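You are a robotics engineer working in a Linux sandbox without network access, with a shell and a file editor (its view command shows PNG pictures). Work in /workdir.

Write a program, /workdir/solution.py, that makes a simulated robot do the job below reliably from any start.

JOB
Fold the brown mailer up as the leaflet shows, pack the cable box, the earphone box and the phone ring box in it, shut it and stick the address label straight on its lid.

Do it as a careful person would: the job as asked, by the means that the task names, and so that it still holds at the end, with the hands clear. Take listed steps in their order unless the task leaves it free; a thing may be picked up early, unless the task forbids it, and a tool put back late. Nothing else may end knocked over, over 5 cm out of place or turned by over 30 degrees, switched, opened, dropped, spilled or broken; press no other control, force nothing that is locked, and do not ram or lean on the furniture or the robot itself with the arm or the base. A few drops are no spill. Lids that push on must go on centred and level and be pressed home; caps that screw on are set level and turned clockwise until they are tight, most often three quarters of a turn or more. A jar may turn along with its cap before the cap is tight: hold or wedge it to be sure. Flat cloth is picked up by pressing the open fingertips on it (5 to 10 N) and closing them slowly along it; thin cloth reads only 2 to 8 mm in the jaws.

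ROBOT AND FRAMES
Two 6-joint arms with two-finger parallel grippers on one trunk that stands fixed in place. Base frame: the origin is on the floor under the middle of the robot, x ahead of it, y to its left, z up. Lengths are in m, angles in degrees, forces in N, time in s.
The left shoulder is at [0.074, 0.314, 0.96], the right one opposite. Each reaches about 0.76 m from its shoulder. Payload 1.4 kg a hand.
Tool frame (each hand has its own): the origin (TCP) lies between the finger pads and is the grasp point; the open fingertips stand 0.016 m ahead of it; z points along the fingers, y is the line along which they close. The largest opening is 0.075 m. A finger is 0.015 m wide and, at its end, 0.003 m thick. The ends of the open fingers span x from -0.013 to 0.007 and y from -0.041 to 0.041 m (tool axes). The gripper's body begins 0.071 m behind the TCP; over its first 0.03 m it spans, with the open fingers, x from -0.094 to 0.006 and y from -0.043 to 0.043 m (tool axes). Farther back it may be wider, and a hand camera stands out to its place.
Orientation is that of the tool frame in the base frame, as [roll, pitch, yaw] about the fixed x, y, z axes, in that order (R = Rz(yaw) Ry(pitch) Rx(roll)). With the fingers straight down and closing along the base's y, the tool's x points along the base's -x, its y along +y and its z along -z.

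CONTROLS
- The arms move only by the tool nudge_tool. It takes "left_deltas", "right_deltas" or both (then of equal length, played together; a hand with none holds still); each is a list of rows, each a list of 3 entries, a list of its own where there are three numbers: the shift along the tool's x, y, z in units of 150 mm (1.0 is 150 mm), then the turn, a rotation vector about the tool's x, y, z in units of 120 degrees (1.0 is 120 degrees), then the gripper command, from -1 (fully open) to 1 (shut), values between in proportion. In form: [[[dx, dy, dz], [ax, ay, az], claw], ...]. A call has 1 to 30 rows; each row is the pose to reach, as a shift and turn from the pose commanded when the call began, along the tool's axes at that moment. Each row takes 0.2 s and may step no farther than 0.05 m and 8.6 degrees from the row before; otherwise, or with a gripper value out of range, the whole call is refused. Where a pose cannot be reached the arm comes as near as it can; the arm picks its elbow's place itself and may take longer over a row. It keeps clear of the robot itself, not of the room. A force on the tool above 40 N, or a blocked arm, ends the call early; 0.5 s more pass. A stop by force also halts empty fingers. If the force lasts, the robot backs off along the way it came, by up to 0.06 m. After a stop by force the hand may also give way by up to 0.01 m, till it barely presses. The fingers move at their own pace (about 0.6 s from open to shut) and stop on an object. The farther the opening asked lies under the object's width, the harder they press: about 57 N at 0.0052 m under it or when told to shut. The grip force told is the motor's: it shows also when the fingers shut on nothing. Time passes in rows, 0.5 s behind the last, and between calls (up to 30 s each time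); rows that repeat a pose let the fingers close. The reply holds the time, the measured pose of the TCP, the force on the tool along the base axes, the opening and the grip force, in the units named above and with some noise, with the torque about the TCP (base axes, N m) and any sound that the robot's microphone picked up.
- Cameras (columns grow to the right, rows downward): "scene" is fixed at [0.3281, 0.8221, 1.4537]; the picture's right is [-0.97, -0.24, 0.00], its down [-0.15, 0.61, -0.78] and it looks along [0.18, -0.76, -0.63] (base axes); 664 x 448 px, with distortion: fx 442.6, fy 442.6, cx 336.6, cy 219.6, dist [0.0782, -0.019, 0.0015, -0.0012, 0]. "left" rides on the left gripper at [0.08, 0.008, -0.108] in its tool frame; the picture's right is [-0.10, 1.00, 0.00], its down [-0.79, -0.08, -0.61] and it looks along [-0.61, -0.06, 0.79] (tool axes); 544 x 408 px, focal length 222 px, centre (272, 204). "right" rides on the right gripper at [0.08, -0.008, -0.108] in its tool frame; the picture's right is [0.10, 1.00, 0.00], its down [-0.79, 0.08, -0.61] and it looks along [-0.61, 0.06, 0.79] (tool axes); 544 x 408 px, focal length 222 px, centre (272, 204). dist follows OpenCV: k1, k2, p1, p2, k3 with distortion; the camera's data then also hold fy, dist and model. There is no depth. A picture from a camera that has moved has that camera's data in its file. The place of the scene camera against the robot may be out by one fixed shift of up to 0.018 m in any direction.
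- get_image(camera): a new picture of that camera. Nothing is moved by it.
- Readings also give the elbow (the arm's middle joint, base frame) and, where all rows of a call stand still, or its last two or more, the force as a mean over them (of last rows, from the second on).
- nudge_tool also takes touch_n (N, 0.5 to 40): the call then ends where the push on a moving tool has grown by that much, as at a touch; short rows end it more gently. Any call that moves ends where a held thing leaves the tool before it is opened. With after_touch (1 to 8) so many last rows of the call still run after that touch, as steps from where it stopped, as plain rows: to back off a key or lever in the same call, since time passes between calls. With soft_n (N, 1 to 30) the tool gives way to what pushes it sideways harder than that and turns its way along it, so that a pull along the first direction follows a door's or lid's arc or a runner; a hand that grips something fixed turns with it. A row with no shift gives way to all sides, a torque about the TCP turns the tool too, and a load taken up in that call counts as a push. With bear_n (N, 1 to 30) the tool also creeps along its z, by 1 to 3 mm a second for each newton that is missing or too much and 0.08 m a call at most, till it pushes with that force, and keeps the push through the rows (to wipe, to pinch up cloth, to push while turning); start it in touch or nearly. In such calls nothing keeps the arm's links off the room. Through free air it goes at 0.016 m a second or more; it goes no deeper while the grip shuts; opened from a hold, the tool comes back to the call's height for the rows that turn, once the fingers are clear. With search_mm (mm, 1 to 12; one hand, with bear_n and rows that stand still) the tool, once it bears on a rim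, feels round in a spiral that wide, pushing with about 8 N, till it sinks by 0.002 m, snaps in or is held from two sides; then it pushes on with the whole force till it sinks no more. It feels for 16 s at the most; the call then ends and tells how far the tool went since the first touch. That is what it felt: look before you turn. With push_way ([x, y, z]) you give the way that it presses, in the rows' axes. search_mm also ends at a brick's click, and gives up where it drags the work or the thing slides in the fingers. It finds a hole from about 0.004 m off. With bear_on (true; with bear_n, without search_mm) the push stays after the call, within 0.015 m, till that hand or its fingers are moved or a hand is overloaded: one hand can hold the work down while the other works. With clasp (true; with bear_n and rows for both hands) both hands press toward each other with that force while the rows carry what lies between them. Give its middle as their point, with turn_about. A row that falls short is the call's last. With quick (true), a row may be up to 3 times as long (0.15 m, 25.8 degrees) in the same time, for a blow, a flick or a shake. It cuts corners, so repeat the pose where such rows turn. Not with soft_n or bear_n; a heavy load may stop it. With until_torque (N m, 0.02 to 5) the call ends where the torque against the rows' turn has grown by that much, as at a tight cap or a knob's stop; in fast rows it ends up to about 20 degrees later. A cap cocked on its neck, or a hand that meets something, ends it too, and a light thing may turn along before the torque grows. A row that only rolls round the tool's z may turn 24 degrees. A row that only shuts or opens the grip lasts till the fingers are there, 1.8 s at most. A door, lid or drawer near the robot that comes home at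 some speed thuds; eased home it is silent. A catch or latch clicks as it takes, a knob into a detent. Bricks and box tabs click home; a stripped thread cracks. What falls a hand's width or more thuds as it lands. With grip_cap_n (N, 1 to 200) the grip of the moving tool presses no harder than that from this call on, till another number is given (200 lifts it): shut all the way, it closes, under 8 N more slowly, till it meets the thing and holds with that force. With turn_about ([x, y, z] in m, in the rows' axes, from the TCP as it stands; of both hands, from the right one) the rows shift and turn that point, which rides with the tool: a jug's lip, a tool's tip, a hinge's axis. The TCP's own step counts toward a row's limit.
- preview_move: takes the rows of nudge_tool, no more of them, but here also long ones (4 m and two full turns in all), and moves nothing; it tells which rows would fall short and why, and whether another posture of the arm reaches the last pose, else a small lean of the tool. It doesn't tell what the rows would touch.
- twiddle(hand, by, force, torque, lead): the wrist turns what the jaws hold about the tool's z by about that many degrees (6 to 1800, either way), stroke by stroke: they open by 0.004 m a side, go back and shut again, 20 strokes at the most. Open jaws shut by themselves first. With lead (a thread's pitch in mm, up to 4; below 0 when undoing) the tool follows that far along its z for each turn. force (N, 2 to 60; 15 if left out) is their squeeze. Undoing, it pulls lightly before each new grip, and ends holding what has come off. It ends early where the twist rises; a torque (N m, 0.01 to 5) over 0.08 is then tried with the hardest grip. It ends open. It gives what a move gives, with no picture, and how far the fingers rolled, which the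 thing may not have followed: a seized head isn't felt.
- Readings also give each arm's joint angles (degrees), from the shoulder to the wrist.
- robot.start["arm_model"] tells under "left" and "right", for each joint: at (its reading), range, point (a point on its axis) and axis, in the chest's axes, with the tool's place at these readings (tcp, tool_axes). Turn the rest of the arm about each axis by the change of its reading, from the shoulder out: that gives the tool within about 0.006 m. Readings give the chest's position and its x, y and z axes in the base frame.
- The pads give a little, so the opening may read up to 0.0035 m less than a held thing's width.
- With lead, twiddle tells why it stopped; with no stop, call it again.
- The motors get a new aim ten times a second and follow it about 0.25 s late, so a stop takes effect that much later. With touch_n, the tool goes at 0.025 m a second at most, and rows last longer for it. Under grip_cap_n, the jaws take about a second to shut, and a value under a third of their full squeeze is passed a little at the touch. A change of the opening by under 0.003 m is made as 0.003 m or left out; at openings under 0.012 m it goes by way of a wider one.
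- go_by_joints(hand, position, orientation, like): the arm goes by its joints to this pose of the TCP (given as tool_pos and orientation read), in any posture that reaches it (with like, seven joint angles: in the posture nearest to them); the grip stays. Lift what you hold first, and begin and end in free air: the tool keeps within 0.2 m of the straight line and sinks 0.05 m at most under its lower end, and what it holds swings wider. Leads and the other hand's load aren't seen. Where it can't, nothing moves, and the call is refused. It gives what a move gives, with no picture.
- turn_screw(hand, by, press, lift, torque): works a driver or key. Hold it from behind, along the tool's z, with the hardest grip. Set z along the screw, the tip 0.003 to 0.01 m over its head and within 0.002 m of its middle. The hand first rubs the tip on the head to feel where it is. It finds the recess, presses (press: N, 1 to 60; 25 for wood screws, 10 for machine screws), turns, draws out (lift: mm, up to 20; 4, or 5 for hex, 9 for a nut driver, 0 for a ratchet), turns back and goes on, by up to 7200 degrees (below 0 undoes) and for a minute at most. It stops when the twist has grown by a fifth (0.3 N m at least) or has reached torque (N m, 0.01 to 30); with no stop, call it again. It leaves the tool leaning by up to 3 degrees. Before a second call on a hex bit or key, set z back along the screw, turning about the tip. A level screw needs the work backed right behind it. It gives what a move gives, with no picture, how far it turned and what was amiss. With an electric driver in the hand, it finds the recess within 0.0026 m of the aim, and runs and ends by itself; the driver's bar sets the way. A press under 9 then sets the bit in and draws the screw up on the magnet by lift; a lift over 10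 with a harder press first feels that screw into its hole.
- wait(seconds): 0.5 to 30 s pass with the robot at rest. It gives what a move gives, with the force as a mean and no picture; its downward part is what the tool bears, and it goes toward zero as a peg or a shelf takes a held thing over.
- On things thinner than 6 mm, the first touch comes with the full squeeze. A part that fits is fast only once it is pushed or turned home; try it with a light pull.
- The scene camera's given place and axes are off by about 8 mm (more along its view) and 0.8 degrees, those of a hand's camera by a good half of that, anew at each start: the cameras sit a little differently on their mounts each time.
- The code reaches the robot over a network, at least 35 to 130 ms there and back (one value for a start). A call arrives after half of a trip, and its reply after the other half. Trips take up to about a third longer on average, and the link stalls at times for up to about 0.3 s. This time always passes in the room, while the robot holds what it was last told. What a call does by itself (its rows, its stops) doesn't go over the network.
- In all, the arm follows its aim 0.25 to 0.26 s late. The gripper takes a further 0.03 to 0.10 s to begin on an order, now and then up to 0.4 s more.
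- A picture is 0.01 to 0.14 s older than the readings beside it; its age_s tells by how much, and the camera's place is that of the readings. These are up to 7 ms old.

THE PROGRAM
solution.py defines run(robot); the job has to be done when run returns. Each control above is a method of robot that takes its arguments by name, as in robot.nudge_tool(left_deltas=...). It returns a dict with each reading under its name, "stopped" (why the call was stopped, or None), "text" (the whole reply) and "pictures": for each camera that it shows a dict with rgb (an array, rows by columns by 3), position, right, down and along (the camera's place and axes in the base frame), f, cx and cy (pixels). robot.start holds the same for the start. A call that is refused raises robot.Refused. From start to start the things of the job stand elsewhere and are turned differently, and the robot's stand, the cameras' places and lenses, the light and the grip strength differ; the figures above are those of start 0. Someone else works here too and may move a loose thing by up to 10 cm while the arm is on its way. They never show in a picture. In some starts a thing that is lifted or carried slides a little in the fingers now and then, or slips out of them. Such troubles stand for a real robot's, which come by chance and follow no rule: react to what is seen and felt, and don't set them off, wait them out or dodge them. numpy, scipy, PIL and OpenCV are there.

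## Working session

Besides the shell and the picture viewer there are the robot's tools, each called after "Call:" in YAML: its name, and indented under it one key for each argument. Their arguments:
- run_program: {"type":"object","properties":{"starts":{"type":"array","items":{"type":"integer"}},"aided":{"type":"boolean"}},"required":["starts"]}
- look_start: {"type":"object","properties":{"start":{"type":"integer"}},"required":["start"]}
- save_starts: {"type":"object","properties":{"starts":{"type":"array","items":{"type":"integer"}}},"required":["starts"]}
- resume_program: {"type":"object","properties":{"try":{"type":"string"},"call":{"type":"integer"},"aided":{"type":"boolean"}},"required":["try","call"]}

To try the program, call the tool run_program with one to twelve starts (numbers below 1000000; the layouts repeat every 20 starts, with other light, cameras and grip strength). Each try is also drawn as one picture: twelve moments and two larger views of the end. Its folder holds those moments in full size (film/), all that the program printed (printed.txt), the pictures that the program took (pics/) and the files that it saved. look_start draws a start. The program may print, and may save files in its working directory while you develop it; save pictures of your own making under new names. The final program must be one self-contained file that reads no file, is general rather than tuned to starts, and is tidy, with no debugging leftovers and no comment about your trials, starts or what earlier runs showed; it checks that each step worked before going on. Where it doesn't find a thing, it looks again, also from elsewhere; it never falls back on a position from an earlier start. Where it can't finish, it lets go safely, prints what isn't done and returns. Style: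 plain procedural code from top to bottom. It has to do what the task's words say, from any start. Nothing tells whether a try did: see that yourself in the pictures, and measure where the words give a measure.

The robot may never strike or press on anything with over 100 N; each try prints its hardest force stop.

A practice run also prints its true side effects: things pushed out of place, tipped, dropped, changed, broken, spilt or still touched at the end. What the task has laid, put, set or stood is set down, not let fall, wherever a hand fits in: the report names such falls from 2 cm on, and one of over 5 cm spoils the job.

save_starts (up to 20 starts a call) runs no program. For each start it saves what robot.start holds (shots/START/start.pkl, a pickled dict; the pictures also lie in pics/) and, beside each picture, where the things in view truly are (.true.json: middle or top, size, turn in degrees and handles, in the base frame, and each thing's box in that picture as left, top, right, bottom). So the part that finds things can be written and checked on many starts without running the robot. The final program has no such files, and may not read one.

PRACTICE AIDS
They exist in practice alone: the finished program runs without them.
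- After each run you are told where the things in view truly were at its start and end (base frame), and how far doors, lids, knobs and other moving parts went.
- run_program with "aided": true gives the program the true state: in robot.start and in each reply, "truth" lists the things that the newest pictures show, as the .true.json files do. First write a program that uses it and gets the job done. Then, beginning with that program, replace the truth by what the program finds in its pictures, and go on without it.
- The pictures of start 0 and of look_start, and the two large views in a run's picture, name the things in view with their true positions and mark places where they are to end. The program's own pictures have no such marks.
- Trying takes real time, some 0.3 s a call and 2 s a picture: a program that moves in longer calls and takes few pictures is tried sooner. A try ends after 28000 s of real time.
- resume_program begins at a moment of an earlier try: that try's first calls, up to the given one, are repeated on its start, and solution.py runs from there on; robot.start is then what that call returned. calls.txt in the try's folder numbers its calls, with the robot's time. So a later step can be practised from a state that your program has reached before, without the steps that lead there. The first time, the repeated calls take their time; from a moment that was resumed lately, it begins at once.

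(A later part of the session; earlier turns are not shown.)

Call:
run_program:
  starts: [10]
  aided: true

```text
start 10: the program ran to its end; ended at 114 s after 65 calls; force stops 0; side effects: ob box is still touched; picture: runs/024_start10/film.png
truly, at the start (base frame, m): brown mailer middle [0.42, -0.037, 0.751], turned -96.0 degrees; cable box middle [0.519, 0.364, 0.762], turned 41.0 degrees; brown mailer inside top [0.424, -0.037, 0.753], turned -96.0 degrees; earphone box middle [0.568, 0.303, 0.762], turned 33.0 degrees; phone ring box middle [0.616, 0.242, 0.762], turned 44.0 degrees; address label middle [0.511, -0.415, 0.825], turned -90.0 degrees; brown mailer right front ear middle [0.33, -0.135, 0.751], turned to -0.0 degrees (shut 90.0, open 0.0); brown mailer front wall middle [0.34, -0.028, 0.751], turned to 0.0 degrees (shut 90.0, open 0.0); brown mailer right outer wall middle [0.407, -0.153, 0.751], turned to -0.0 degrees (shut 90.0, open 0.0); brown mailer right wall top middle [0.404, -0.185, 0.751], turned to -0.0 degrees (shut 90.0, open 0.0); brown mailer right inner wall middle [0.4, -0.217, 0.751], turned to -0.0 degrees (shut 90.0, open 0.0); brown mailer left front ear middle [0.353, 0.079, 0.751], turned to -0.0 degrees (shut 90.0, open 0.0); brown mailer right back ear middle [0.487, -0.152, 0.751], turned to 0.0 degrees (shut 90.0, open 0.0); brown mailer back wall middle [0.5, -0.045, 0.751], turned to -0.0 degrees (shut 90.0, open 0.0); brown mailer left outer wall middle [0.433, 0.08, 0.751], turned to -0.0 degrees (shut 90.0, open 0.0); brown mailer left wall top middle [0.436, 0.112, 0.751], turned to -0.0 degrees (shut 90.0, open 0.0)
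truly, at the end (base frame, m): brown mailer middle [0.404, -0.031, 0.751], turned -95.0 degrees; cable box middle [0.519, 0.364, 0.762], turned 41.0 degrees; brown mailer inside top [0.408, -0.032, 0.753], turned -95.0 degrees; earphone box middle [0.568, 0.303, 0.762], turned 33.0 degrees; phone ring box middle [0.616, 0.242, 0.762], turned 44.0 degrees; address label middle [0.511, -0.415, 0.825], turned -90.0 degrees; brown mailer right outer wall middle [0.394, -0.149, 0.751], turned to -0.0 degrees (shut 90.0, open 0.0); brown mailer left outer wall middle [0.414, 0.086, 0.751], turned to 0.0 degrees (shut 90.0, open 0.0); brown mailer right wall top middle [0.391, -0.181, 0.752], turned to 6.8 degrees (shut 90.0, open 0.0); brown mailer front wall middle [0.324, -0.025, 0.752], turned to 0.0 degrees (shut 90.0, open 0.0); brown mailer left front ear middle [0.334, 0.082, 0.752], turned to 0.0 degrees (shut 90.0, open 0.0); brown mailer right back ear middle [0.474, -0.144, 0.757], turned to 13.8 degrees (shut 90.0, open 0.0); brown mailer right front ear middle [0.316, -0.132, 0.752], turned to 0.0 degrees (shut 90.0, open 0.0); brown mailer left wall top middle [0.417, 0.118, 0.752], turned to -0.0 degrees (shut 90.0, open 0.0); brown mailer right inner wall middle [0.389, -0.212, 0.755], turned to -1.2 degrees (shut 90.0, open 0.0); brown mailer left back ear middle [0.492, 0.069, 0.752], turned to 0.0 degrees (shut 90.0, open 0.0)
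truly, parts that move: brown mailer right front ear turns from 90 (shut) to 0 (open) degrees: -0 at the start, -0 to -0 on the way, 0 at the end; brown mailer front wall turns from 90 (shut) to 0 (open) degrees: 0 at the start, 0 to 0 on the way, 0 at the end; brown mailer right outer wall turns from 90 (shut) to 0 (open) degrees: -0 at the start, -0 to 5.3 on the way, -0 at the end; brown mailer right wall top turns from 90 (shut) to 0 (open) degrees: -0 at the start, -0 to 14.3 on the way, 6.8 at the end; brown mailer right inner wall turns from 90 (shut) to 0 (open) degrees: -0 at the start, -1.2 to 13.8 on the way, -1.2 at the end; brown mailer left front ear turns from 90 (shut) to 0 (open) degrees: -0 at the start, -0 to -0 on the way, 0 at the end; brown mailer right back ear turns from 90 (shut) to 0 (open) degrees: 0 at the start, 0 to 37.9 on the way, 13.8 at the end; brown mailer back wall turns from 90 (shut) to 0 (open) degrees: -0 at the start, -0 to -0 on the way, -0 at the end
pin l [-28.4  69.7  -2.6] F [ 1  0 19] w0.0/46 | [0 0 2] -96.0 0 | 
10 r [126.6  76.8  12.8] F [7 0 0] w60.5/3 | [0 0 2] -96.0 0 | rbe=13
20 r [124.5  76.5  19.3] F [ 7 -1  1] w60.5/4 | [-1  0  2] -96.0 0 | rbe=21
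30 r [121.7  76.8  25.2] F [ 6 -2  3] w60.5/3 | [-1  0  2] -96.0 0 | rbe=30
40 r [117.7  76.8  31. ] F [5 1 3] w60.5/3 | [-1  0  2] -96.0 0 | rbe=38
off r [148.5  76.1  30.5] F [ 0  1 -1] w59.9/0 | [-1  0  2] -96.0 0 | rbe=14
pin l [-26.7 161.8  -1.6] F [ 0 -2 20] w0.0/46 | [-2 -6  2] -96.0 0 | rbe=14
10 r [114.9 169.1  15.5] F [ 6 -2  0] w60.5/3 | [-2 -6  2] -96.0 0 | rbe=14 rwing=14
20 r [113.1 169.4  21.5] F [ 5  2 -1] w60.5/3 | [-2 -6  2] -96.0 0 | rbe=14 rwing=20
30 r [110.7 169.   25.4] F [ 6 -1  1] w60.5/3 | [-2 -6  2] -96.0 0 | rbe=14 rwing=26
40 r [107.9 168.7  29. ] F [ 8 -3  2] w60.5/4 | [-2 -6  2] -96.0 0 | rbe=14 rwing=32
off r [142.5 168.   31.3] F [-1  2  0] w59.9/0 | [-2 -6  2] -96.0 0 | rbe=14 rwing=11
pin l [-43.3 -14.3  -1.6] F [ 2  0 19] w0.0/45 | [0 0 1] -95.0 0 | rbe=14 rwing=11
10 r [204.9 -25.1  19.5] F [ 5 -1  0] w60.5/3 | [0 0 1] -95.0 0 | rbe=14? riw=6 rwing=11? row=3 rwt=7
20 r [198.1 -24.7  38.9] F [5 0 1] w60.5/2 | [0 0 1] -95.0 0 | rbe=14? riw=14 rwing=11? row=5 rwt=14
30 r [163.1 -17.9  58.4] F [1 0 0] w59.9/0 | [0 0 1] -95.0 0 | rbe=14? riw=-1 rwing=11? rwt=7
off r [223.4 -25.3  59.3] F [-1  1  0] w59.9/0 | [0 0 1] -95.0 0 | rbe=14? riw=-1 rwing=11? rwt=7
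 r [176.9  -2.9  49.8] F [-1 -2  0] w40.0/0 | [0 0 1] -95.0 0 | rbe=14? riw=-1 rwing=11? rwt=7
      -0.0
 r [146.1  -3.6  68.6] F [0 2 0] w40.0/0 | [0 0 1] -95.0 0 | rbe=14? riw=-1 rwing=11? rwt=7
      -0.0
 r [111.1  -2.8  48.4] F [ 0 -1  1] w40.0/0 | [0 0 1] -95.0 0 | rbe=14 riw=-1 rwing=11? rwt=7
      -0.0
 r [97.  -2.5 44.3] F [0 1 0] w40.0/0 | [0 0 1] -95.0 0 | rbe=14 riw=-1? rwing=11? rwt=7
      -0.0
 r [85.7 -4.  45.2] F [1 0 0] w40.0/0 | [0 0 1] -95.0 0 | rbe=14 riw=-1? rwing=11? rwt=7
      -0.0
 r [75.4 -2.1 46.9] F [ 0  1 -1] w40.0/0 | [0 0 1] -95.0 0 | rbe=14 riw=-1? rwing=11? rwt=7
      -0.0
 r [66.6 -2.3 47.4] F [ 0 -1  0] w40.0/0 | [0 0 1] -95.0 0 | rbe=14 riw=-1? rwing=11? rwt=7
      -0.0
 r [84.  -0.8 45.9] F [0 0 0] w40.0/0 | [0 0 1] -95.0 0 | rbe=14 riw=-1 rwing=11? rwt=7
```

```bash
cd /workdir; cut -c1-150 runs/024_start10/printed.txt | head -20
```

```text
pin l [-28.4  69.7  -2.6] F [ 1  0 19] w0.0/46 | [0 0 2] -96.0 0 | 
10 r [126.6  76.8  12.8] F [7 0 0] w60.5/3 | [0 0 2] -96.0 0 | rbe=13
20 r [124.5  76.5  19.3] F [ 7 -1  1] w60.5/4 | [-1  0  2] -96.0 0 | rbe=21
30 r [121.7  76.8  25.2] F [ 6 -2  3] w60.5/3 | [-1  0  2] -96.0 0 | rbe=30
40 r [117.7  76.8  31. ] F [5 1 3] w60.5/3 | [-1  0  2] -96.0 0 | rbe=38
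off r [148.5  76.1  30.5] F [ 0  1 -1] w59.9/0 | [-1  0  2] -96.0 0 | rbe=14
pin l [-26.7 161.8  -1.6] F [ 0 -2 20] w0.0/46 | [-2 -6  2] -96.0 0 | rbe=14
10 r [114.9 169.1  15.5] F [ 6 -2  0] w60.5/3 | [-2 -6  2] -96.0 0 | rbe=14 rwing=14
20 r [113.1 169.4  21.5] F [ 5  2 -1] w60.5/3 | [-2 -6  2] -96.0 0 | rbe=14 rwing=20
30 r [110.7 169.   25.4] F [ 6 -1  1] w60.5/3 | [-2 -6  2] -96.0 0 | rbe=14 rwing=26
40 r [107.9 168.7  29. ] F [ 8 -3  2] w60.5/4 | [-2 -6  2] -96.0 0 | rbe=14 rwing=32
off r [142.5 168.   31.3] F [-1  2  0] w59.9/0 | [-2 -6  2] -96.0 0 | rbe=14 rwing=11
pin l [-43.3 -14.3  -1.6] F [ 2  0 19] w0.0/45 | [0 0 1] -95.0 0 | rbe=14 rwing=11
10 r [204.9 -25.1  19.5] F [ 5 -1  0] w60.5/3 | [0 0 1] -95.0 0 | rbe=14? riw=6 rwing=11? row=3 rwt=7
20 r [198.1 -24.7  38.9] F [5 0 1] w60.5/2 | [0 0 1] -95.0 0 | rbe=14? riw=14 rwing=11? row=5 rwt=14
30 r [163.1 -17.9  58.4] F [1 0 0] w59.9/0 | [0 0 1] -95.0 0 | rbe=14? riw=-1 rwing=11? rwt=7
off r [223.4 -25.3  59.3] F [-1  1  0] w59.9/0 | [0 0 1] -95.0 0 | rbe=14? riw=-1 rwing=11? rwt=7
 r [176.9  -2.9  49.8] F [-1 -2  0] w40.0/0 | [0 0 1] -95.0 0 | rbe=14? riw=-1 rwing=11? rwt=7
      -0.0
 r [146.1  -3.6  68.6] F [0 2 0] w40.0/0 | [0 0 1] -95.0 0 | rbe=14? riw=-1 rwing=11? rwt=7
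```

```bash
cd /workdir; ls; wc -l *.py; cat dev.py
```

```text
__pycache__
bound.pkl
c1.py
c2.py
c3.py
c4.py
c5.py
cal.py
cal_10.json
cal_7.json
d1.py
d2.py
dev.py
fit0.py
geo.py
geo0.py
k1.py
kin.py
mont.py
pics
rect.py
runs
shots
solution.py
sph.npy
start0
t1.py
t2.py
t3.pkl
t3.py
t4.pkl
t4.py
t5.pkl
t5.py
t6.py
t7.py
t8.py
tex.npy
v
   17 c1.py
   39 c2.py
   10 c3.py
   32 c4.py
   49 c5.py
   72 cal.py
   17 d1.py
   13 d2.py
  158 dev.py
   52 fit0.py
   28 geo.py
   25 geo0.py
   15 k1.py
   60 kin.py
   20 mont.py
   30 rect.py
   16 solution.py
    9 t1.py
   16 t2.py
   32 t3.py
   58 t4.py
   29 t5.py
   23 t6.py
   33 t7.py
   22 t8.py
  875 total
import numpy as np, pickle, os
from kin import *
from cal import *
import json
np.set_printoptions(precision=4,suppress=True,linewidth=200)
class S: robot=None; cmd={}; grip={}; last=None; truth={}; shots=[]
H=('left','right')
def note(r):
    if 'left_tool_pos' in r: S.last=r
    for t in r.get('truth',[]): S.truth[t['name']]=dict(t,t=S.last['clock'])
def meas(h): return np.array(S.last[h+'_tool_pos']),rpy(S.last[h+'_orientation'])
def init(robot):
    S.robot=robot; note(robot.start)
    for h in H: S.cmd[h]=meas(h); S.grip[h]=1-2*S.last[h+'_gripper_width']/0.075; S.grip[h]=float(np.clip(S.grip[h],-1,1))
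def dense(p0,R0,g0,wps,step,ang):
    out=[]
    for w in wps:
        p,R=np.array(w[0],float),w[1]; g=w[2] if len(w)>2 else g0
        rv=Rot.from_matrix(R0.T@R).as_rotvec(degrees=True)
        n=int(max(1,np.ceil(np.linalg.norm(p-p0)/step-1e-6),np.ceil(np.linalg.norm(rv)/ang-1e-6)))
        for k in range(1,n+1): out.append((p0+(p-p0)*k/n,R0@Rot.from_rotvec(rv*k/n,degrees=True).as_matrix(),g))
        p0,R0,g0=p,R,g
    return out
def move(left=None,right=None,step=0.03,ang=7,**kw):
    P={h:dense(*S.cmd[h],S.grip[h],w,step,ang) for h,w in(('left',left),('right',right)) if w}
    n=max(len(v) for v in P.values())
    for h in P:
        P[h]+= [P[h][-1]]*(n-len(P[h]))
        sl=min(slack(h,p,R) for p,R,g in P[h])
        if sl<0.5: print('!! slack',h,sl,aik(h,*P[h][-1][:2]))
    i=0
    while i<n:
        j=min(n,i+30)
        for h in P:
            for k in range(i,j):
                if np.linalg.norm(Rot.from_matrix(S.cmd[h][1].T@P[h][k][1]).as_rotvec(degrees=True))>115: j=k;break
        a={}
        for h in P:
            p0,R0=S.cmd[h]
            a[h+'_deltas']=[[(R0.T@(p-p0)/0.15).tolist(),(Rot.from_matrix(R0.T@R).as_rotvec(degrees=True)/120).tolist(),float(g)] for p,R,g in P[h][i:j]]
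        r=S.robot.nudge_tool(**a,**kw); note(r)
        for h in P: S.cmd[h]=P[h][j-1][:2]; S.grip[h]=P[h][j-1][2]
        extra=[k for k in r if not k.startswith(('left_','right_','chest')) and k not in('stopped','text','clock','truth','pictures') and 'allow' not in k and 'stops so far' not in k and not k.startswith('stopped')]
        if extra: print('   extra:',{k:r[k] for k in extra})
        if r['stopped'] or 'out of reach' in r['text']:
            print('STOPPED',r['stopped'])
            for h in P: S.cmd[h]=meas(h)
            return r
        i=j
    return r
def snap(*cams,tag=''):
    for c in cams:
        r=S.robot.get_image(camera=c); note(r)
        S.shots.append(dict(cam=c,tag=tag,pic=r['pictures'][c],read={k:v for k,v in S.last.items() if k not in('pictures','truth','text')},truth=dict(S.truth),cmd=dict(S.cmd)))
    return r['pictures'][c]
def dump(): pickle.dump(S.shots,open('shots.pkl','wb'))
DOWN=rpy([180,0,180])
def ori(yaw=0,pitch=0,lean=0):
    """yaw: heading of tool -x; pitch>0: fingers point forward along heading; lean about heading"""
    return rot([0,0,1],yaw)@rot([1,0,0],lean)@rot([0,1,0],-pitch)@DOWN
def angles():
    return ' '.join('%s=%.0f'%(''.join(w[0] for w in n.split()[2:]) if n!='brown mailer lid' else 'lid',t['now'])+('' if t['t']==S.last['clock'] else '?') for n,t in sorted(S.truth.items()) if 'now' in t and 'brown' in n)
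def st(h):
    p,R=meas(h); c=S.cmd[h]
    return '%s p%s e%s er%s F%s w%.4f'%(h[0],p,np.round((p-c[0])*1000,1),np.round(Rot.from_matrix(R@c[1].T).as_rotvec(degrees=True),1),S.last[h+'_ft_force'],S.last[h+'_gripper_width'])

def setframe():
    t=S.truth['brown mailer']; S.c=np.array(t['centre'][:2]+[0.75]); S.Rm=rot([0,0,1],t['yaw'])
def mori(head=0,pitch=0,lean=0): return rot([0,0,1],90)@ori(head,pitch,lean)
TIP=(0,0,0.016)
def fA(w=75): return (0,-w/2000,0.016)
def fB(w=75): return (0,w/2000,0.016)
S.off={h:np.zeros(6) for h in H}
def tocmd(h,p,R):
    q=aik(h,p,R)
    if q is None: print('!! no ik',h,p); return p,R
    return fk(h,q-S.off[h])
def true(h): return fk(h,qof(S.last,h)+S.off[h])
KJ=np.array([80,80,80,10,10,10.])
def W(h,p,R,g=None,tip=TIP,F=None,M=(0,0,0)):
    Rw=S.Rm@R; pw=S.c+S.Rm@(np.array(p)/1000.); w=tocmd(h,pw-Rw@np.array(tip),Rw)
    q=aik(h,*w)
    if F is not None and q is not None:
        _,_,P,A,_=fk(h,q,True); w=fk(h,q+np.degrees((np.cross(A,pw-P)@(S.Rm@np.array(F,float))+A@(S.Rm@np.array(M,float)))/KJ))
    return w if g is None else w+(g,)
def G(w): return 1-2*w/75.
def tipm(h,tip=TIP):
    p,R=true(h); return np.round(S.Rm.T@(p+R@np.array(tip)-S.c)*1000,1)
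def rep(h,tag='',tip=TIP):
    t=S.truth['brown mailer']
    print(tag,h[0],tipm(h,tip),'F',np.round(S.Rm.T@np.array(S.last[h+'_ft_force'])).astype(int),'w%.1f/%.0f'%(S.last[h+'_gripper_width']*1000,S.last[h+'_finger_force']),'|',np.round(S.Rm.T@(np.array(t['centre'])-S.c)*1000).astype(int),t['yaw'],t['tilt'],'|',angles2())
SHORT={'lid':'lid','tuck flap':'tuck','left lid wing':'lwing','right lid wing':'rwing'}
def angles2():
    return ' '.join('%s=%.0f'%(SHORT.get(n[13:],''.join(w[0] for w in n.split()[2:])),t['now'])+('' if t['t']==S.last['clock'] else '?') for n,t in sorted(S.truth.items()) if 'now' in t and 'brown' in n and abs(t['now'])>0.6)
def wait(t): note(S.robot.wait(seconds=t))
def park(*hs):
    move(**{h:[((0.27,-0.36*(1 if h=='right' else -1),0.97),DOWN)] for h in hs})
def calibrate(key):
    fn='/workdir/cal_%s.json'%key
    if os.path.exists(fn):
        S.off={h:np.array(v) for h,v in json.load(open(fn)).items()}; return
    park('left','right')
    for h,sg in(('right',1),('left',-1)):
        ss=[]
        for d,head,pit,lean in [((0,0,120),30,10,0),((60,0,70),90,0,0),((0,60,70),0,10,20),((0,20,60),60,30,-15),((90,40,60),20,0,0)]:
            w=W(h,np.array(d)*[sg,1,1],mori(head*sg,pit,lean*sg),-1)
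            if slack(h,*w[:2])<3: continue
            move(**{h:[w]}); ss.append((snap(h)['rgb'],qof(S.last,h)))
        park(h)
        mp,mR,_=mount(h,ss[0][0])
        def cam(x,k):
            p,R=fk(h,ss[k][1]+x[:6]); return p+R@mp,R@mR
        x=np.zeros(6)
        for rng in(.018,.012,.008,.005,.005):
            OB=[crease_obs(s[0],*cam(x,k),S.c,S.Rm,rng) for k,s in enumerate(ss)]
            f=lambda x:np.concatenate([crease_res(o,*cam(x,k)) for k,o in enumerate(OB) if o])
            x=least_squares(lambda x:np.r_[f(x),x/3],x,loss='soft_l1',f_scale=max(.7,rng*100)).x
        print(h,x,np.median(abs(f(x))),len(ss)); S.off[h]=x
    json.dump({h:v.tolist() for h,v in S.off.items()},open(fn,'w'))
def settle(h,p,R,g=None,tip=TIP,n=3,tol=0.8):
    """go to p and trim the command till the reading agrees; returns the bias"""
    b=np.zeros(3)
    for k in range(n):
        move(**{h:[W(h,np.array(p)+b,R,g,tip)]}); e=np.array(p)-tipm(h,tip)
        if np.linalg.norm(e)<tol: break
        b+=0.8*e
    return b
def ang(n): return S.truth['brown mailer '+n]['now']
def force(h): return np.round(S.Rm.T@np.array(S.last[h+'_ft_force'])).astype(int)
def pinat(h,x,y,R,N=18,g=1):
    move(**{h:[W(h,(x,y,70),R,g),W(h,(x,y,12),R,g)]}); move(**{h:[W(h,(x,y,3),R,g,F=(0,0,-3))]},step=.008)
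    p=tipm(h); move(**{h:[W(h,p,R,g,F=(0,0,-N))]},step=.01); rep(h,'pin')
def preview(**P):
    a={}
    for h in P:
        p0,R0=S.cmd[h]
        a[h+'_deltas']=[[(R0.T@(p-p0)/0.15).tolist(),(Rot.from_matrix(R0.T@R).as_rotvec(degrees=True)/120).tolist(),float(g)] for p,R,g in P[h]]
    return S.robot.preview_move(**a)
from geo import compliance
def comp(h,p,R,tip): return S.Rm.T@compliance(h,*W(h,p,R,None,tip),tip)@S.Rm
def catch(h,edge,inw,O,g,A,pre=6,gap=7):
    """plant the tip outside an edge and load it against the edge; returns table level"""
    edge=np.array([edge[0],edge[1],0.]); inw=np.array([inw[0],inw[1],0.]); p=edge-gap*inw
    move(**{h:[W(h,p+[0,0,30],O,g,A),W(h,p+[0,0,8],O,g,A)]}); move(**{h:[W(h,p+[0,0,-4],O,g,A)]},step=.006); t=tipm(h,A); edge[2]=t[2]
    C=comp(h,edge,O,A); fz=-(C[2]@inw*pre+3)/C[2,2]
    move(**{h:[W(h,edge,O,g,A,inw*pre+[0,0,fz])]},step=.008)
    return t[2]
def liftx(h,sg,xh,L,y,pit,lean,ro,pre,ft,angs,w=60,step=.004):
    """friction lift of a flap whose hinge runs along Y at sg*xh"""
    A=fA(w) if sg>0 else fB(w); g=G(w)
    z0=catch(h,(sg*(xh+L),y),(-sg,0),mori(0,pit,sg*lean),g,A,pre)
    def arc(a,p,t):
        c,s=np.cos(np.radians(a)),np.sin(np.radians(a))
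        return W(h,(sg*(xh+L*c),y,z0+L*s),mori(0,pit,sg*(lean-ro*a)),g,A,(-sg*(p*c+t*s),0,t*c-p*s))
    move(**{h:[arc(0,pre,0)]},step=step)
    for a in angs: move(**{h:[arc(a,pre,ft)]},step=step); rep(h,a,A)
    move(**{h:[arc(a,0,0)]}); 
    move(**{h:[W(h,(sg*(xh+L+15),y,z0+L*np.sin(np.radians(a))),mori(0,pit,sg*lean),g,A)]}); rep(h,'off',A)
```

```bash
cd /workdir; cat kin.py; cat cal.py; cat geo.py; cat solution.py
```

```text
import numpy as np
from scipy.spatial.transform import Rotation as Rot
def rpy(o): return Rot.from_euler('xyz',o,degrees=True).as_matrix()
def rot(axis,deg):
    a=np.array(axis,float); a/=np.linalg.norm(a); t=np.radians(deg)
    K=np.array([[0,-a[2],a[1]],[a[2],0,-a[0]],[-a[1],a[0],0]])
    return np.eye(3)+np.sin(t)*K+(1-np.cos(t))*K@K
J=[0,1,3,4,5,6]
class Arm:
    def __init__(s,start,h):
        m=start['arm_model'][h]; c=np.array(start['chest position'])
        s.at=np.array(m['at'])[J]; s.rng=np.array(m['range'])[J]
        s.pt=np.array(m['point'])[J]+c; s.ax=np.array(m['axis'])[J]; s.ax/=np.linalg.norm(s.ax,axis=1)[:,None]
        s.tcp=np.array(m['tcp'])+c; U,_,V=np.linalg.svd(np.array(m['tool_axes']).T); s.R=U@V
    def fk(s,q,full=False):
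        R=np.eye(3);t=np.zeros(3);P=[];A=[]
        for i in range(6):
            P.append(R@s.pt[i]+t);A.append(R@s.ax[i])
            r=rot(s.ax[i],q[i]-s.at[i]); t=R@(s.pt[i]-r@s.pt[i])+t; R=R@r
        p=R@s.tcp+t
        if full: return p,R@s.R,np.array(P),np.array(A)
        return p,R@s.R
    def ik(s,p,R,q0=None,it=60,margin=0):
        q=np.array(s.at if q0 is None else q0,float)
        for k in range(it):
            pp,RR,P,A=s.fk(q,True)
            e=np.r_[p-pp,0.2*Rot.from_matrix(R@RR.T).as_rotvec()]
            if np.linalg.norm(e)<1e-4: break
            Jm=np.vstack([np.cross(A,pp-P).T,0.2*A.T])
            dq=np.degrees(np.linalg.solve(Jm.T@Jm+1e-5*np.eye(6),Jm.T@e))
            dq*=min(1,15/max(abs(dq)))
            q=np.clip(q+dq,s.rng[:,0]+margin,s.rng[:,1]-margin)
        return q,np.linalg.norm(e)
    def slack(s,q): return np.minimum(q-s.rng[:,0],s.rng[:,1]-q)

LO=np.array([-148,-88,2,-88,2,-118.]);HI=np.array([173,118,175,88,178,118.])
def aik(h,p,R):
    """analytic IK, elbow up, wrist not flipped. returns q or None"""
    sg=1 if h=='right' else -1
    W=np.array(p)-0.044*R[:,0]-0.1663*R[:,2]-np.array([0.06,-0.3*sg,0.96])
    a=np.arctan2(W[1],W[0]); u=np.array([np.cos(a),np.sin(a),0]); n=np.array([-u[1],u[0],0]); z=R[:,2]
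    d=z-n*(z@n)
    d/=np.linalg.norm(d)+1e-12
    a5=np.cross(d,n)
    w=W-0.074*d; r,hh=w@u-0.02,w[2]
    L1,L2=0.264,np.hypot(0.245,0.06); D=np.hypot(r,hh)
    if D>=L1+L2: return None
    q2=np.pi/2-np.arctan2(hh,r)-np.arccos(np.clip((L1*L1+D*D-L2*L2)/(2*L1*D),-1,1))
    e=np.array([r-L1*np.sin(q2),hh-L1*np.cos(q2)])
    f=-np.arctan2(e[1],e[0])+np.arctan2(0.06,0.245)   # pitch down of forearm
    q3=f-q2+np.pi/2
    q4=np.arctan2(-d[2],d@u)-f
    q4=(q4+np.pi)%(2*np.pi)-np.pi
    q5=np.pi/2-sg*np.arcsin(np.clip(z@n,-1,1))
    x0=-a5; y0=np.cross(z,x0)
    q6=sg*np.arctan2(R[:,0]@y0,R[:,0]@x0)
    return np.degrees([sg*a,q2,q3,q4,q5,q6])
def slack(h,p,R):
    q=aik(h,p,R)
    return -99 if q is None else np.minimum(q-LO,HI-q).min()
import numpy as np, cv2
from kin import *
from scipy.optimize import least_squares
from scipy.ndimage import gaussian_filter1d, map_coordinates, gaussian_filter
OUT=np.array([[6.4, 39.59, 11.15], [6.47, 40.38, 6.3], [6.54, 41.45, 0.24], [6.64, 42.59, -7.03], [6.75, 44.42, -15.51], [6.86, 47.96, -24.0], [6.99, 51.89, -33.69], [7.12, 55.89, -43.39], [7.24, 59.57, -53.08]])/1000
INN=np.array([[3.72, 37.33, 14.79], [-1.47, 36.63, 12.97], [-6.88, 36.64, 9.94], [-11.42, 36.76, 5.09], [-16.8, 36.76, -0.97], [-23.0, 37.11, -8.24], [-29.21, 37.46, -15.51], [-36.24, 37.87, -24.0], [-43.89, 38.38, -32.48]])/1000
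def nominal(h):
    sg=1 if h=='right' else -1
    r=np.array([0.0974*sg,0.9952,0]); r/=np.linalg.norm(r); a=np.array([-0.6093,0.0596*sg,0.7908]); a-=r*(a@r); a/=np.linalg.norm(a)
    return np.array([0.0798,-0.008*sg,-0.1078]),np.array([r,np.cross(a,r),a]).T
def mount(h,rgb):
    p,R=nominal(h); g=gaussian_filter(rgb[...,0].astype(float)**0.7,0.7)
    t=np.linspace(0,8,25); P=[];S=[]
    for s in(1,-1):
        for c,k in((OUT,s),(INN,-s)):
            P.append(np.array([np.interp(t,np.arange(9),c[:,i]) for i in range(3)]).T*[1,s,1]-[0,.00046,0]); S.append(k)
    P=np.array(P);S=np.array(S)
    def pr(x):
        c=(P-p-x[:3])@(Rot.from_rotvec(x[3:]).as_matrix()@R); return c[...,:2]/c[...,2:]*222.2+[271.5,203.5]
    d=np.gradient(pr(np.zeros(6)),axis=1); d/=np.linalg.norm(d,axis=2)[...,None]; N=d[...,::-1]*[1,-1]*S[:,None,None]
    at=lambda U:map_coordinates(g,[U[...,1],U[...,0]],order=1)
    best=(-1e9,)
    for dz in(-.009,-.0045,0,.0045,.009):
        for a in np.arange(-.01,.0101,.001):
            for b in np.arange(-.01,.0101,.001):
                x=np.r_[R@[a,b,dz],0,0,0]; U=pr(x); sc=np.clip(at(U+1.5*N)-at(U-1.5*N),-5,5).sum()
                if sc>best[0]: best=(sc,x)
    x=best[1]
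    for r in(3,2,2):
        U=pr(x); t=np.arange(-r,r+.01,.25); d=gaussian_filter1d(at(U[:,:,None]+t[:,None]*N[:,:,None]),2,axis=2,order=1)
        k=d[...,1:-1].argmax(2)[...,None]+1; a,b,c=[np.take_along_axis(d,k+i,2)[...,0] for i in(-1,0,1)]
        Q=U+N*(t[k[...,0]]+.25*np.clip(.5*(a-c)/(a-2*b+c-1e-9),-1,1))[...,None]; w=np.clip(b/.6,0,1)
        x=least_squares(lambda x:np.r_[(((pr(x)-Q)*N).sum(2)*w/.3).ravel(),x[:3]/.004,x[3:]/.003],x,loss='soft_l1',x_scale=.001).x
    return p+x[:3],Rot.from_rotvec(x[3:]).as_matrix()@R,x
L=[]
for s in(1,-1):
    L+=[((s*.0883,-.048),(s*.0883,-.015)),((s*.0883,.015),(s*.0883,.048)),((s*.14975,-.045),(s*.14975,.045)),((s*.085,.058),(s*.085,.105)),((s*.085,-.058),(s*.085,-.105)),((s*.0768,.115),(s*.0768,.2)),((-.075,s*.0515),(0,s*.0515)),((0,s*.0515),(.075,s*.0515)),((0,.1093),(s*.07,.1093)),((0,.209),(s*.07,.209))]
def pin(P,p,R):
    c=(P-p)@R; return c[...,:2]/np.maximum(c[...,2:],1e-3)*222.2+[271.5,203.5]
def crease_obs(rgb,p,R,c,Rm,rng):
    rgb=rgb.astype(float); g=np.log(rgb.mean(2)+5); red=cv2.GaussianBlur((rgb[...,0]-rgb[...,2])/(rgb.sum(2)+5),(0,0),1.5); obs=[]
    for a,b in L:
        a=np.r_[a,.003];b=np.r_[b,.003];d=b-a;l=np.linalg.norm(d);d/=l;n=np.array([-d[1],d[0],0])
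        k=max(1,int(l/0.016))
        for j in range(k):
            u=(j+np.linspace(0,1,12))*l/k; v=np.arange(-rng-.006,rng+.006,.0004)
            uv=pin((a+u[:,None,None]*d+v[None,:,None]*n)@Rm.T+c,p,R)
            if uv.min()<2 or uv[...,0].max()>541 or uv[...,1].max()>405: continue
            if map_coordinates(red,[uv[...,1],uv[...,0]],order=1)[:,15:-15].mean(0).min()<0.05: continue
            pr=map_coordinates(g,[uv[...,1],uv[...,0]],order=1).mean(0)
            r=gaussian_filter1d(pr,10)-gaussian_filter1d(pr,5); i=15+np.argmax(r[15:-15])
            if r[i]<0.006: continue
            P0=a+u.mean()*d; obs.append((P0@Rm.T+c,Rm@n,pin((P0+v[i]*n)@Rm.T+c,p,R)))
    return tuple(map(np.array,zip(*obs))) if len(obs)>8 else None
def crease_res(ob,p,R):
    P0,N,Q=ob; ray=np.c_[(Q-[271.5,203.5])/222.2,np.ones(len(Q))]@R.T
    return ((p+ray*((P0[:,2]-p[2])/ray[:,2])[:,None]-P0)*N).sum(1)*1000
AX=np.array([[0,0,1.],[0,1,0],[0,1,0],[0,1,0],[0,0,-1],[1,0,0]])
PT=np.array([[.06,0,.919],[.08,0,.96],[.08,0,1.224],[.325,0,1.284],[.399,0,1.284],[.434,0,1.284]])
Q0=np.array([0,0,90,0,90,0.])
def fk(h,q,full=False):
    sg=1 if h=='right' else -1; R=np.eye(3);t=np.zeros(3);P=[];A=[];F=[]
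    for i in range(6):
        ax=AX[i]*(sg if i in(0,4,5) else 1); P.append(R@PT[i]+t);A.append(R@ax)
        r=rot(ax,q[i]-Q0[i]); t=R@(PT[i]-r@PT[i])+t; R=R@r; F.append((R,t))
    o=np.array([0,-.3*sg,0]); p=R@[.5653,0,1.24]+t+o; RR=R@np.array([[0,0,1],[0,1,0],[-1,0,0.]])
    return (p,RR,np.array(P)+o,np.array(A),[(R,t+o) for R,t in F]) if full else (p,RR)
COM=np.array([[.07,0,.95],[.08,0,1.09],[.2,0,1.275],[.385,0,1.32],[.42,0,1.284],[.47,0,1.28]]);MASS=np.array([.1,1.4,1.0,.47,.4,.7])
def torque(h,q):
    p,R,P,A,F=fk(h,q,True); C=np.array([R@c+t for (R,t),c in zip(F,COM)])
    return np.array([A[i]@np.cross(C[i:]-P[i],MASS[i:,None]*[0,0,-9.81]).sum(0) for i in range(6)])
def qof(read,h): return aik(h,np.array(read[h+'_tool_pos']),rpy(read[h+'_orientation']))
import numpy as np
from cal import *
BOX=np.array([(0,-15,8,-42,42,-10,16),(0,-50,8,-52,52,-40,-10),(0,-92,8,-62,62,-72,-48),(0,-96,8,-44,44,-103,-70),(0,-74,-14,-28,28,-190,-100),(0,62,100,-28,12,-140,-88),(0,0,70,-16,6,-125,-105),
 (1,-28,45,-26,26,-26,26),(2,-25,103,-28,28,-25,88),(3,0,280,-38,40,25,95)],float)
def boxes(h,p,R,w=75):
    """centre, axes, half sizes (mm) of an arm's parts"""
    q=aik(h,p,R); p,R,P,A,F=fk(h,q,True); m=np.diag([1,1 if h=='right' else -1,1])
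    Fr=[(R@m,p),(F[4][0]@m,P[4]),(F[3][0]@m,P[3]),(F[2][0]@m,P[2])]
    x=BOX[:,1:].reshape(-1,3,2).copy(); x[:2,1]-=np.array([-1,1])*(75-w)/2
    A=np.array([Fr[int(k)][0] for k in BOX[:,0]]); c=np.einsum('kij,kj->ki',A,x.mean(2))+1000*np.array([Fr[int(k)][1] for k in BOX[:,0]])
    return c,A,(x[...,1]-x[...,0])/2
def sat(a,b,full=False):
    RA,RB=a[1][:,None],b[1][None]; Z=np.zeros((len(a[0]),len(b[0]),3))
    ax=np.stack([RA[...,i]+Z for i in range(3)]+[RB[...,i]+Z for i in range(3)]+[np.cross(RA[...,i],RB[...,j]) for i in range(3) for j in range(3)],-2)
    n=np.linalg.norm(ax,axis=-1,keepdims=True); ax=np.where(n>1e-3,ax/(n+1e-9),ax[...,:1,:])
    s=abs((ax@(a[0][:,None]-b[0])[...,None])[...,0])-(abs(ax@RA)*a[2][:,None,None]).sum(-1)-(abs(ax@RB)*b[2][None,:,None]).sum(-1)
    return s.max(2) if full else s.max(2).min()
def aabb(*L):
    x=np.array(L,float).reshape(-1,3,2); return x.mean(2),np.tile(np.eye(3),(len(x),1,1)),(x[...,1]-x[...,0])/2
BODY=aabb((-100,156,-500,500,740,850),(0,135,-365,-235,740,1000),(0,135,235,365,740,1000))
TABLE=aabb((150,1000,-900,900,700,750))
def sub(b,sl): return tuple(x[sl] for x in b)
def place(c,yaw,p,R,tip):
    Rm=rot([0,0,1],yaw); Rw=Rm@R
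    return np.array([c[0],c[1],.75])+Rm@(np.array(p)/1000.)-Rw@np.array(tip),Rw
KJ=np.array([80,80,80,10,10,10.])
def compliance(h,p,R,tip):
    _,_,P,A,_=fk(h,aik(h,p,R),True); Jm=np.cross(A,p+R@np.array(tip)-P).T; return 1000*(Jm/KJ)@Jm.T
import sys,itertools; sys.path.insert(0,'/workdir')
from dev import *
def run(robot):
    init(robot); setframe(); calibrate('10'); park('left','right'); P=mori(0,10,-35); h='right'
    def pin(x,y,P):
        pinat('left',x,y,P,20); move(left=[W('left',tipm('left'),P,1,F=(3,0,-20))])
    def unpin(): move(left=[W('left',tipm('left')+[0,0,40],P,1)])
    pin(-20,75,P); liftx(h,1,85,47,76,20,9,.5,7,1.3,(10,20,30,40)); move(right=[W(h,(170,60,80),mori(0,20,10),-1)]); unpin()
    P=mori(0,25,-30); pin(-20,168,P); liftx(h,1,76.8,49.5,170,30,9,.5,8,2,(10,20,30,40)); move(right=[W(h,(170,120,100),mori(0,20,10),-1)]); unpin()
    setframe();P=mori(0,5,-40); pin(-40,-10,P); liftx(h,1,88.3,120,-25,15,9,.5,6,1,(10,20,30))
    w=40;A=fA(w);O=mori(0,10,35)
    def go(x,z,F=(0,0,0),**k): move(right=[W(h,(x,0,z),O,G(w),A,F)],**k)
    go(230,20);go(200,15)
    for x,z in((180,50),(150,70),(115,45),(100,45),(88,45),(78,45),(70,45)):
        go(x,z,(-1,0,0),step=.015); rep(h,'',A); go(x+30,z-10); print('     ',ang('right outer wall'))
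    wait(20); rep(h); snap('scene','right'); dump()
```

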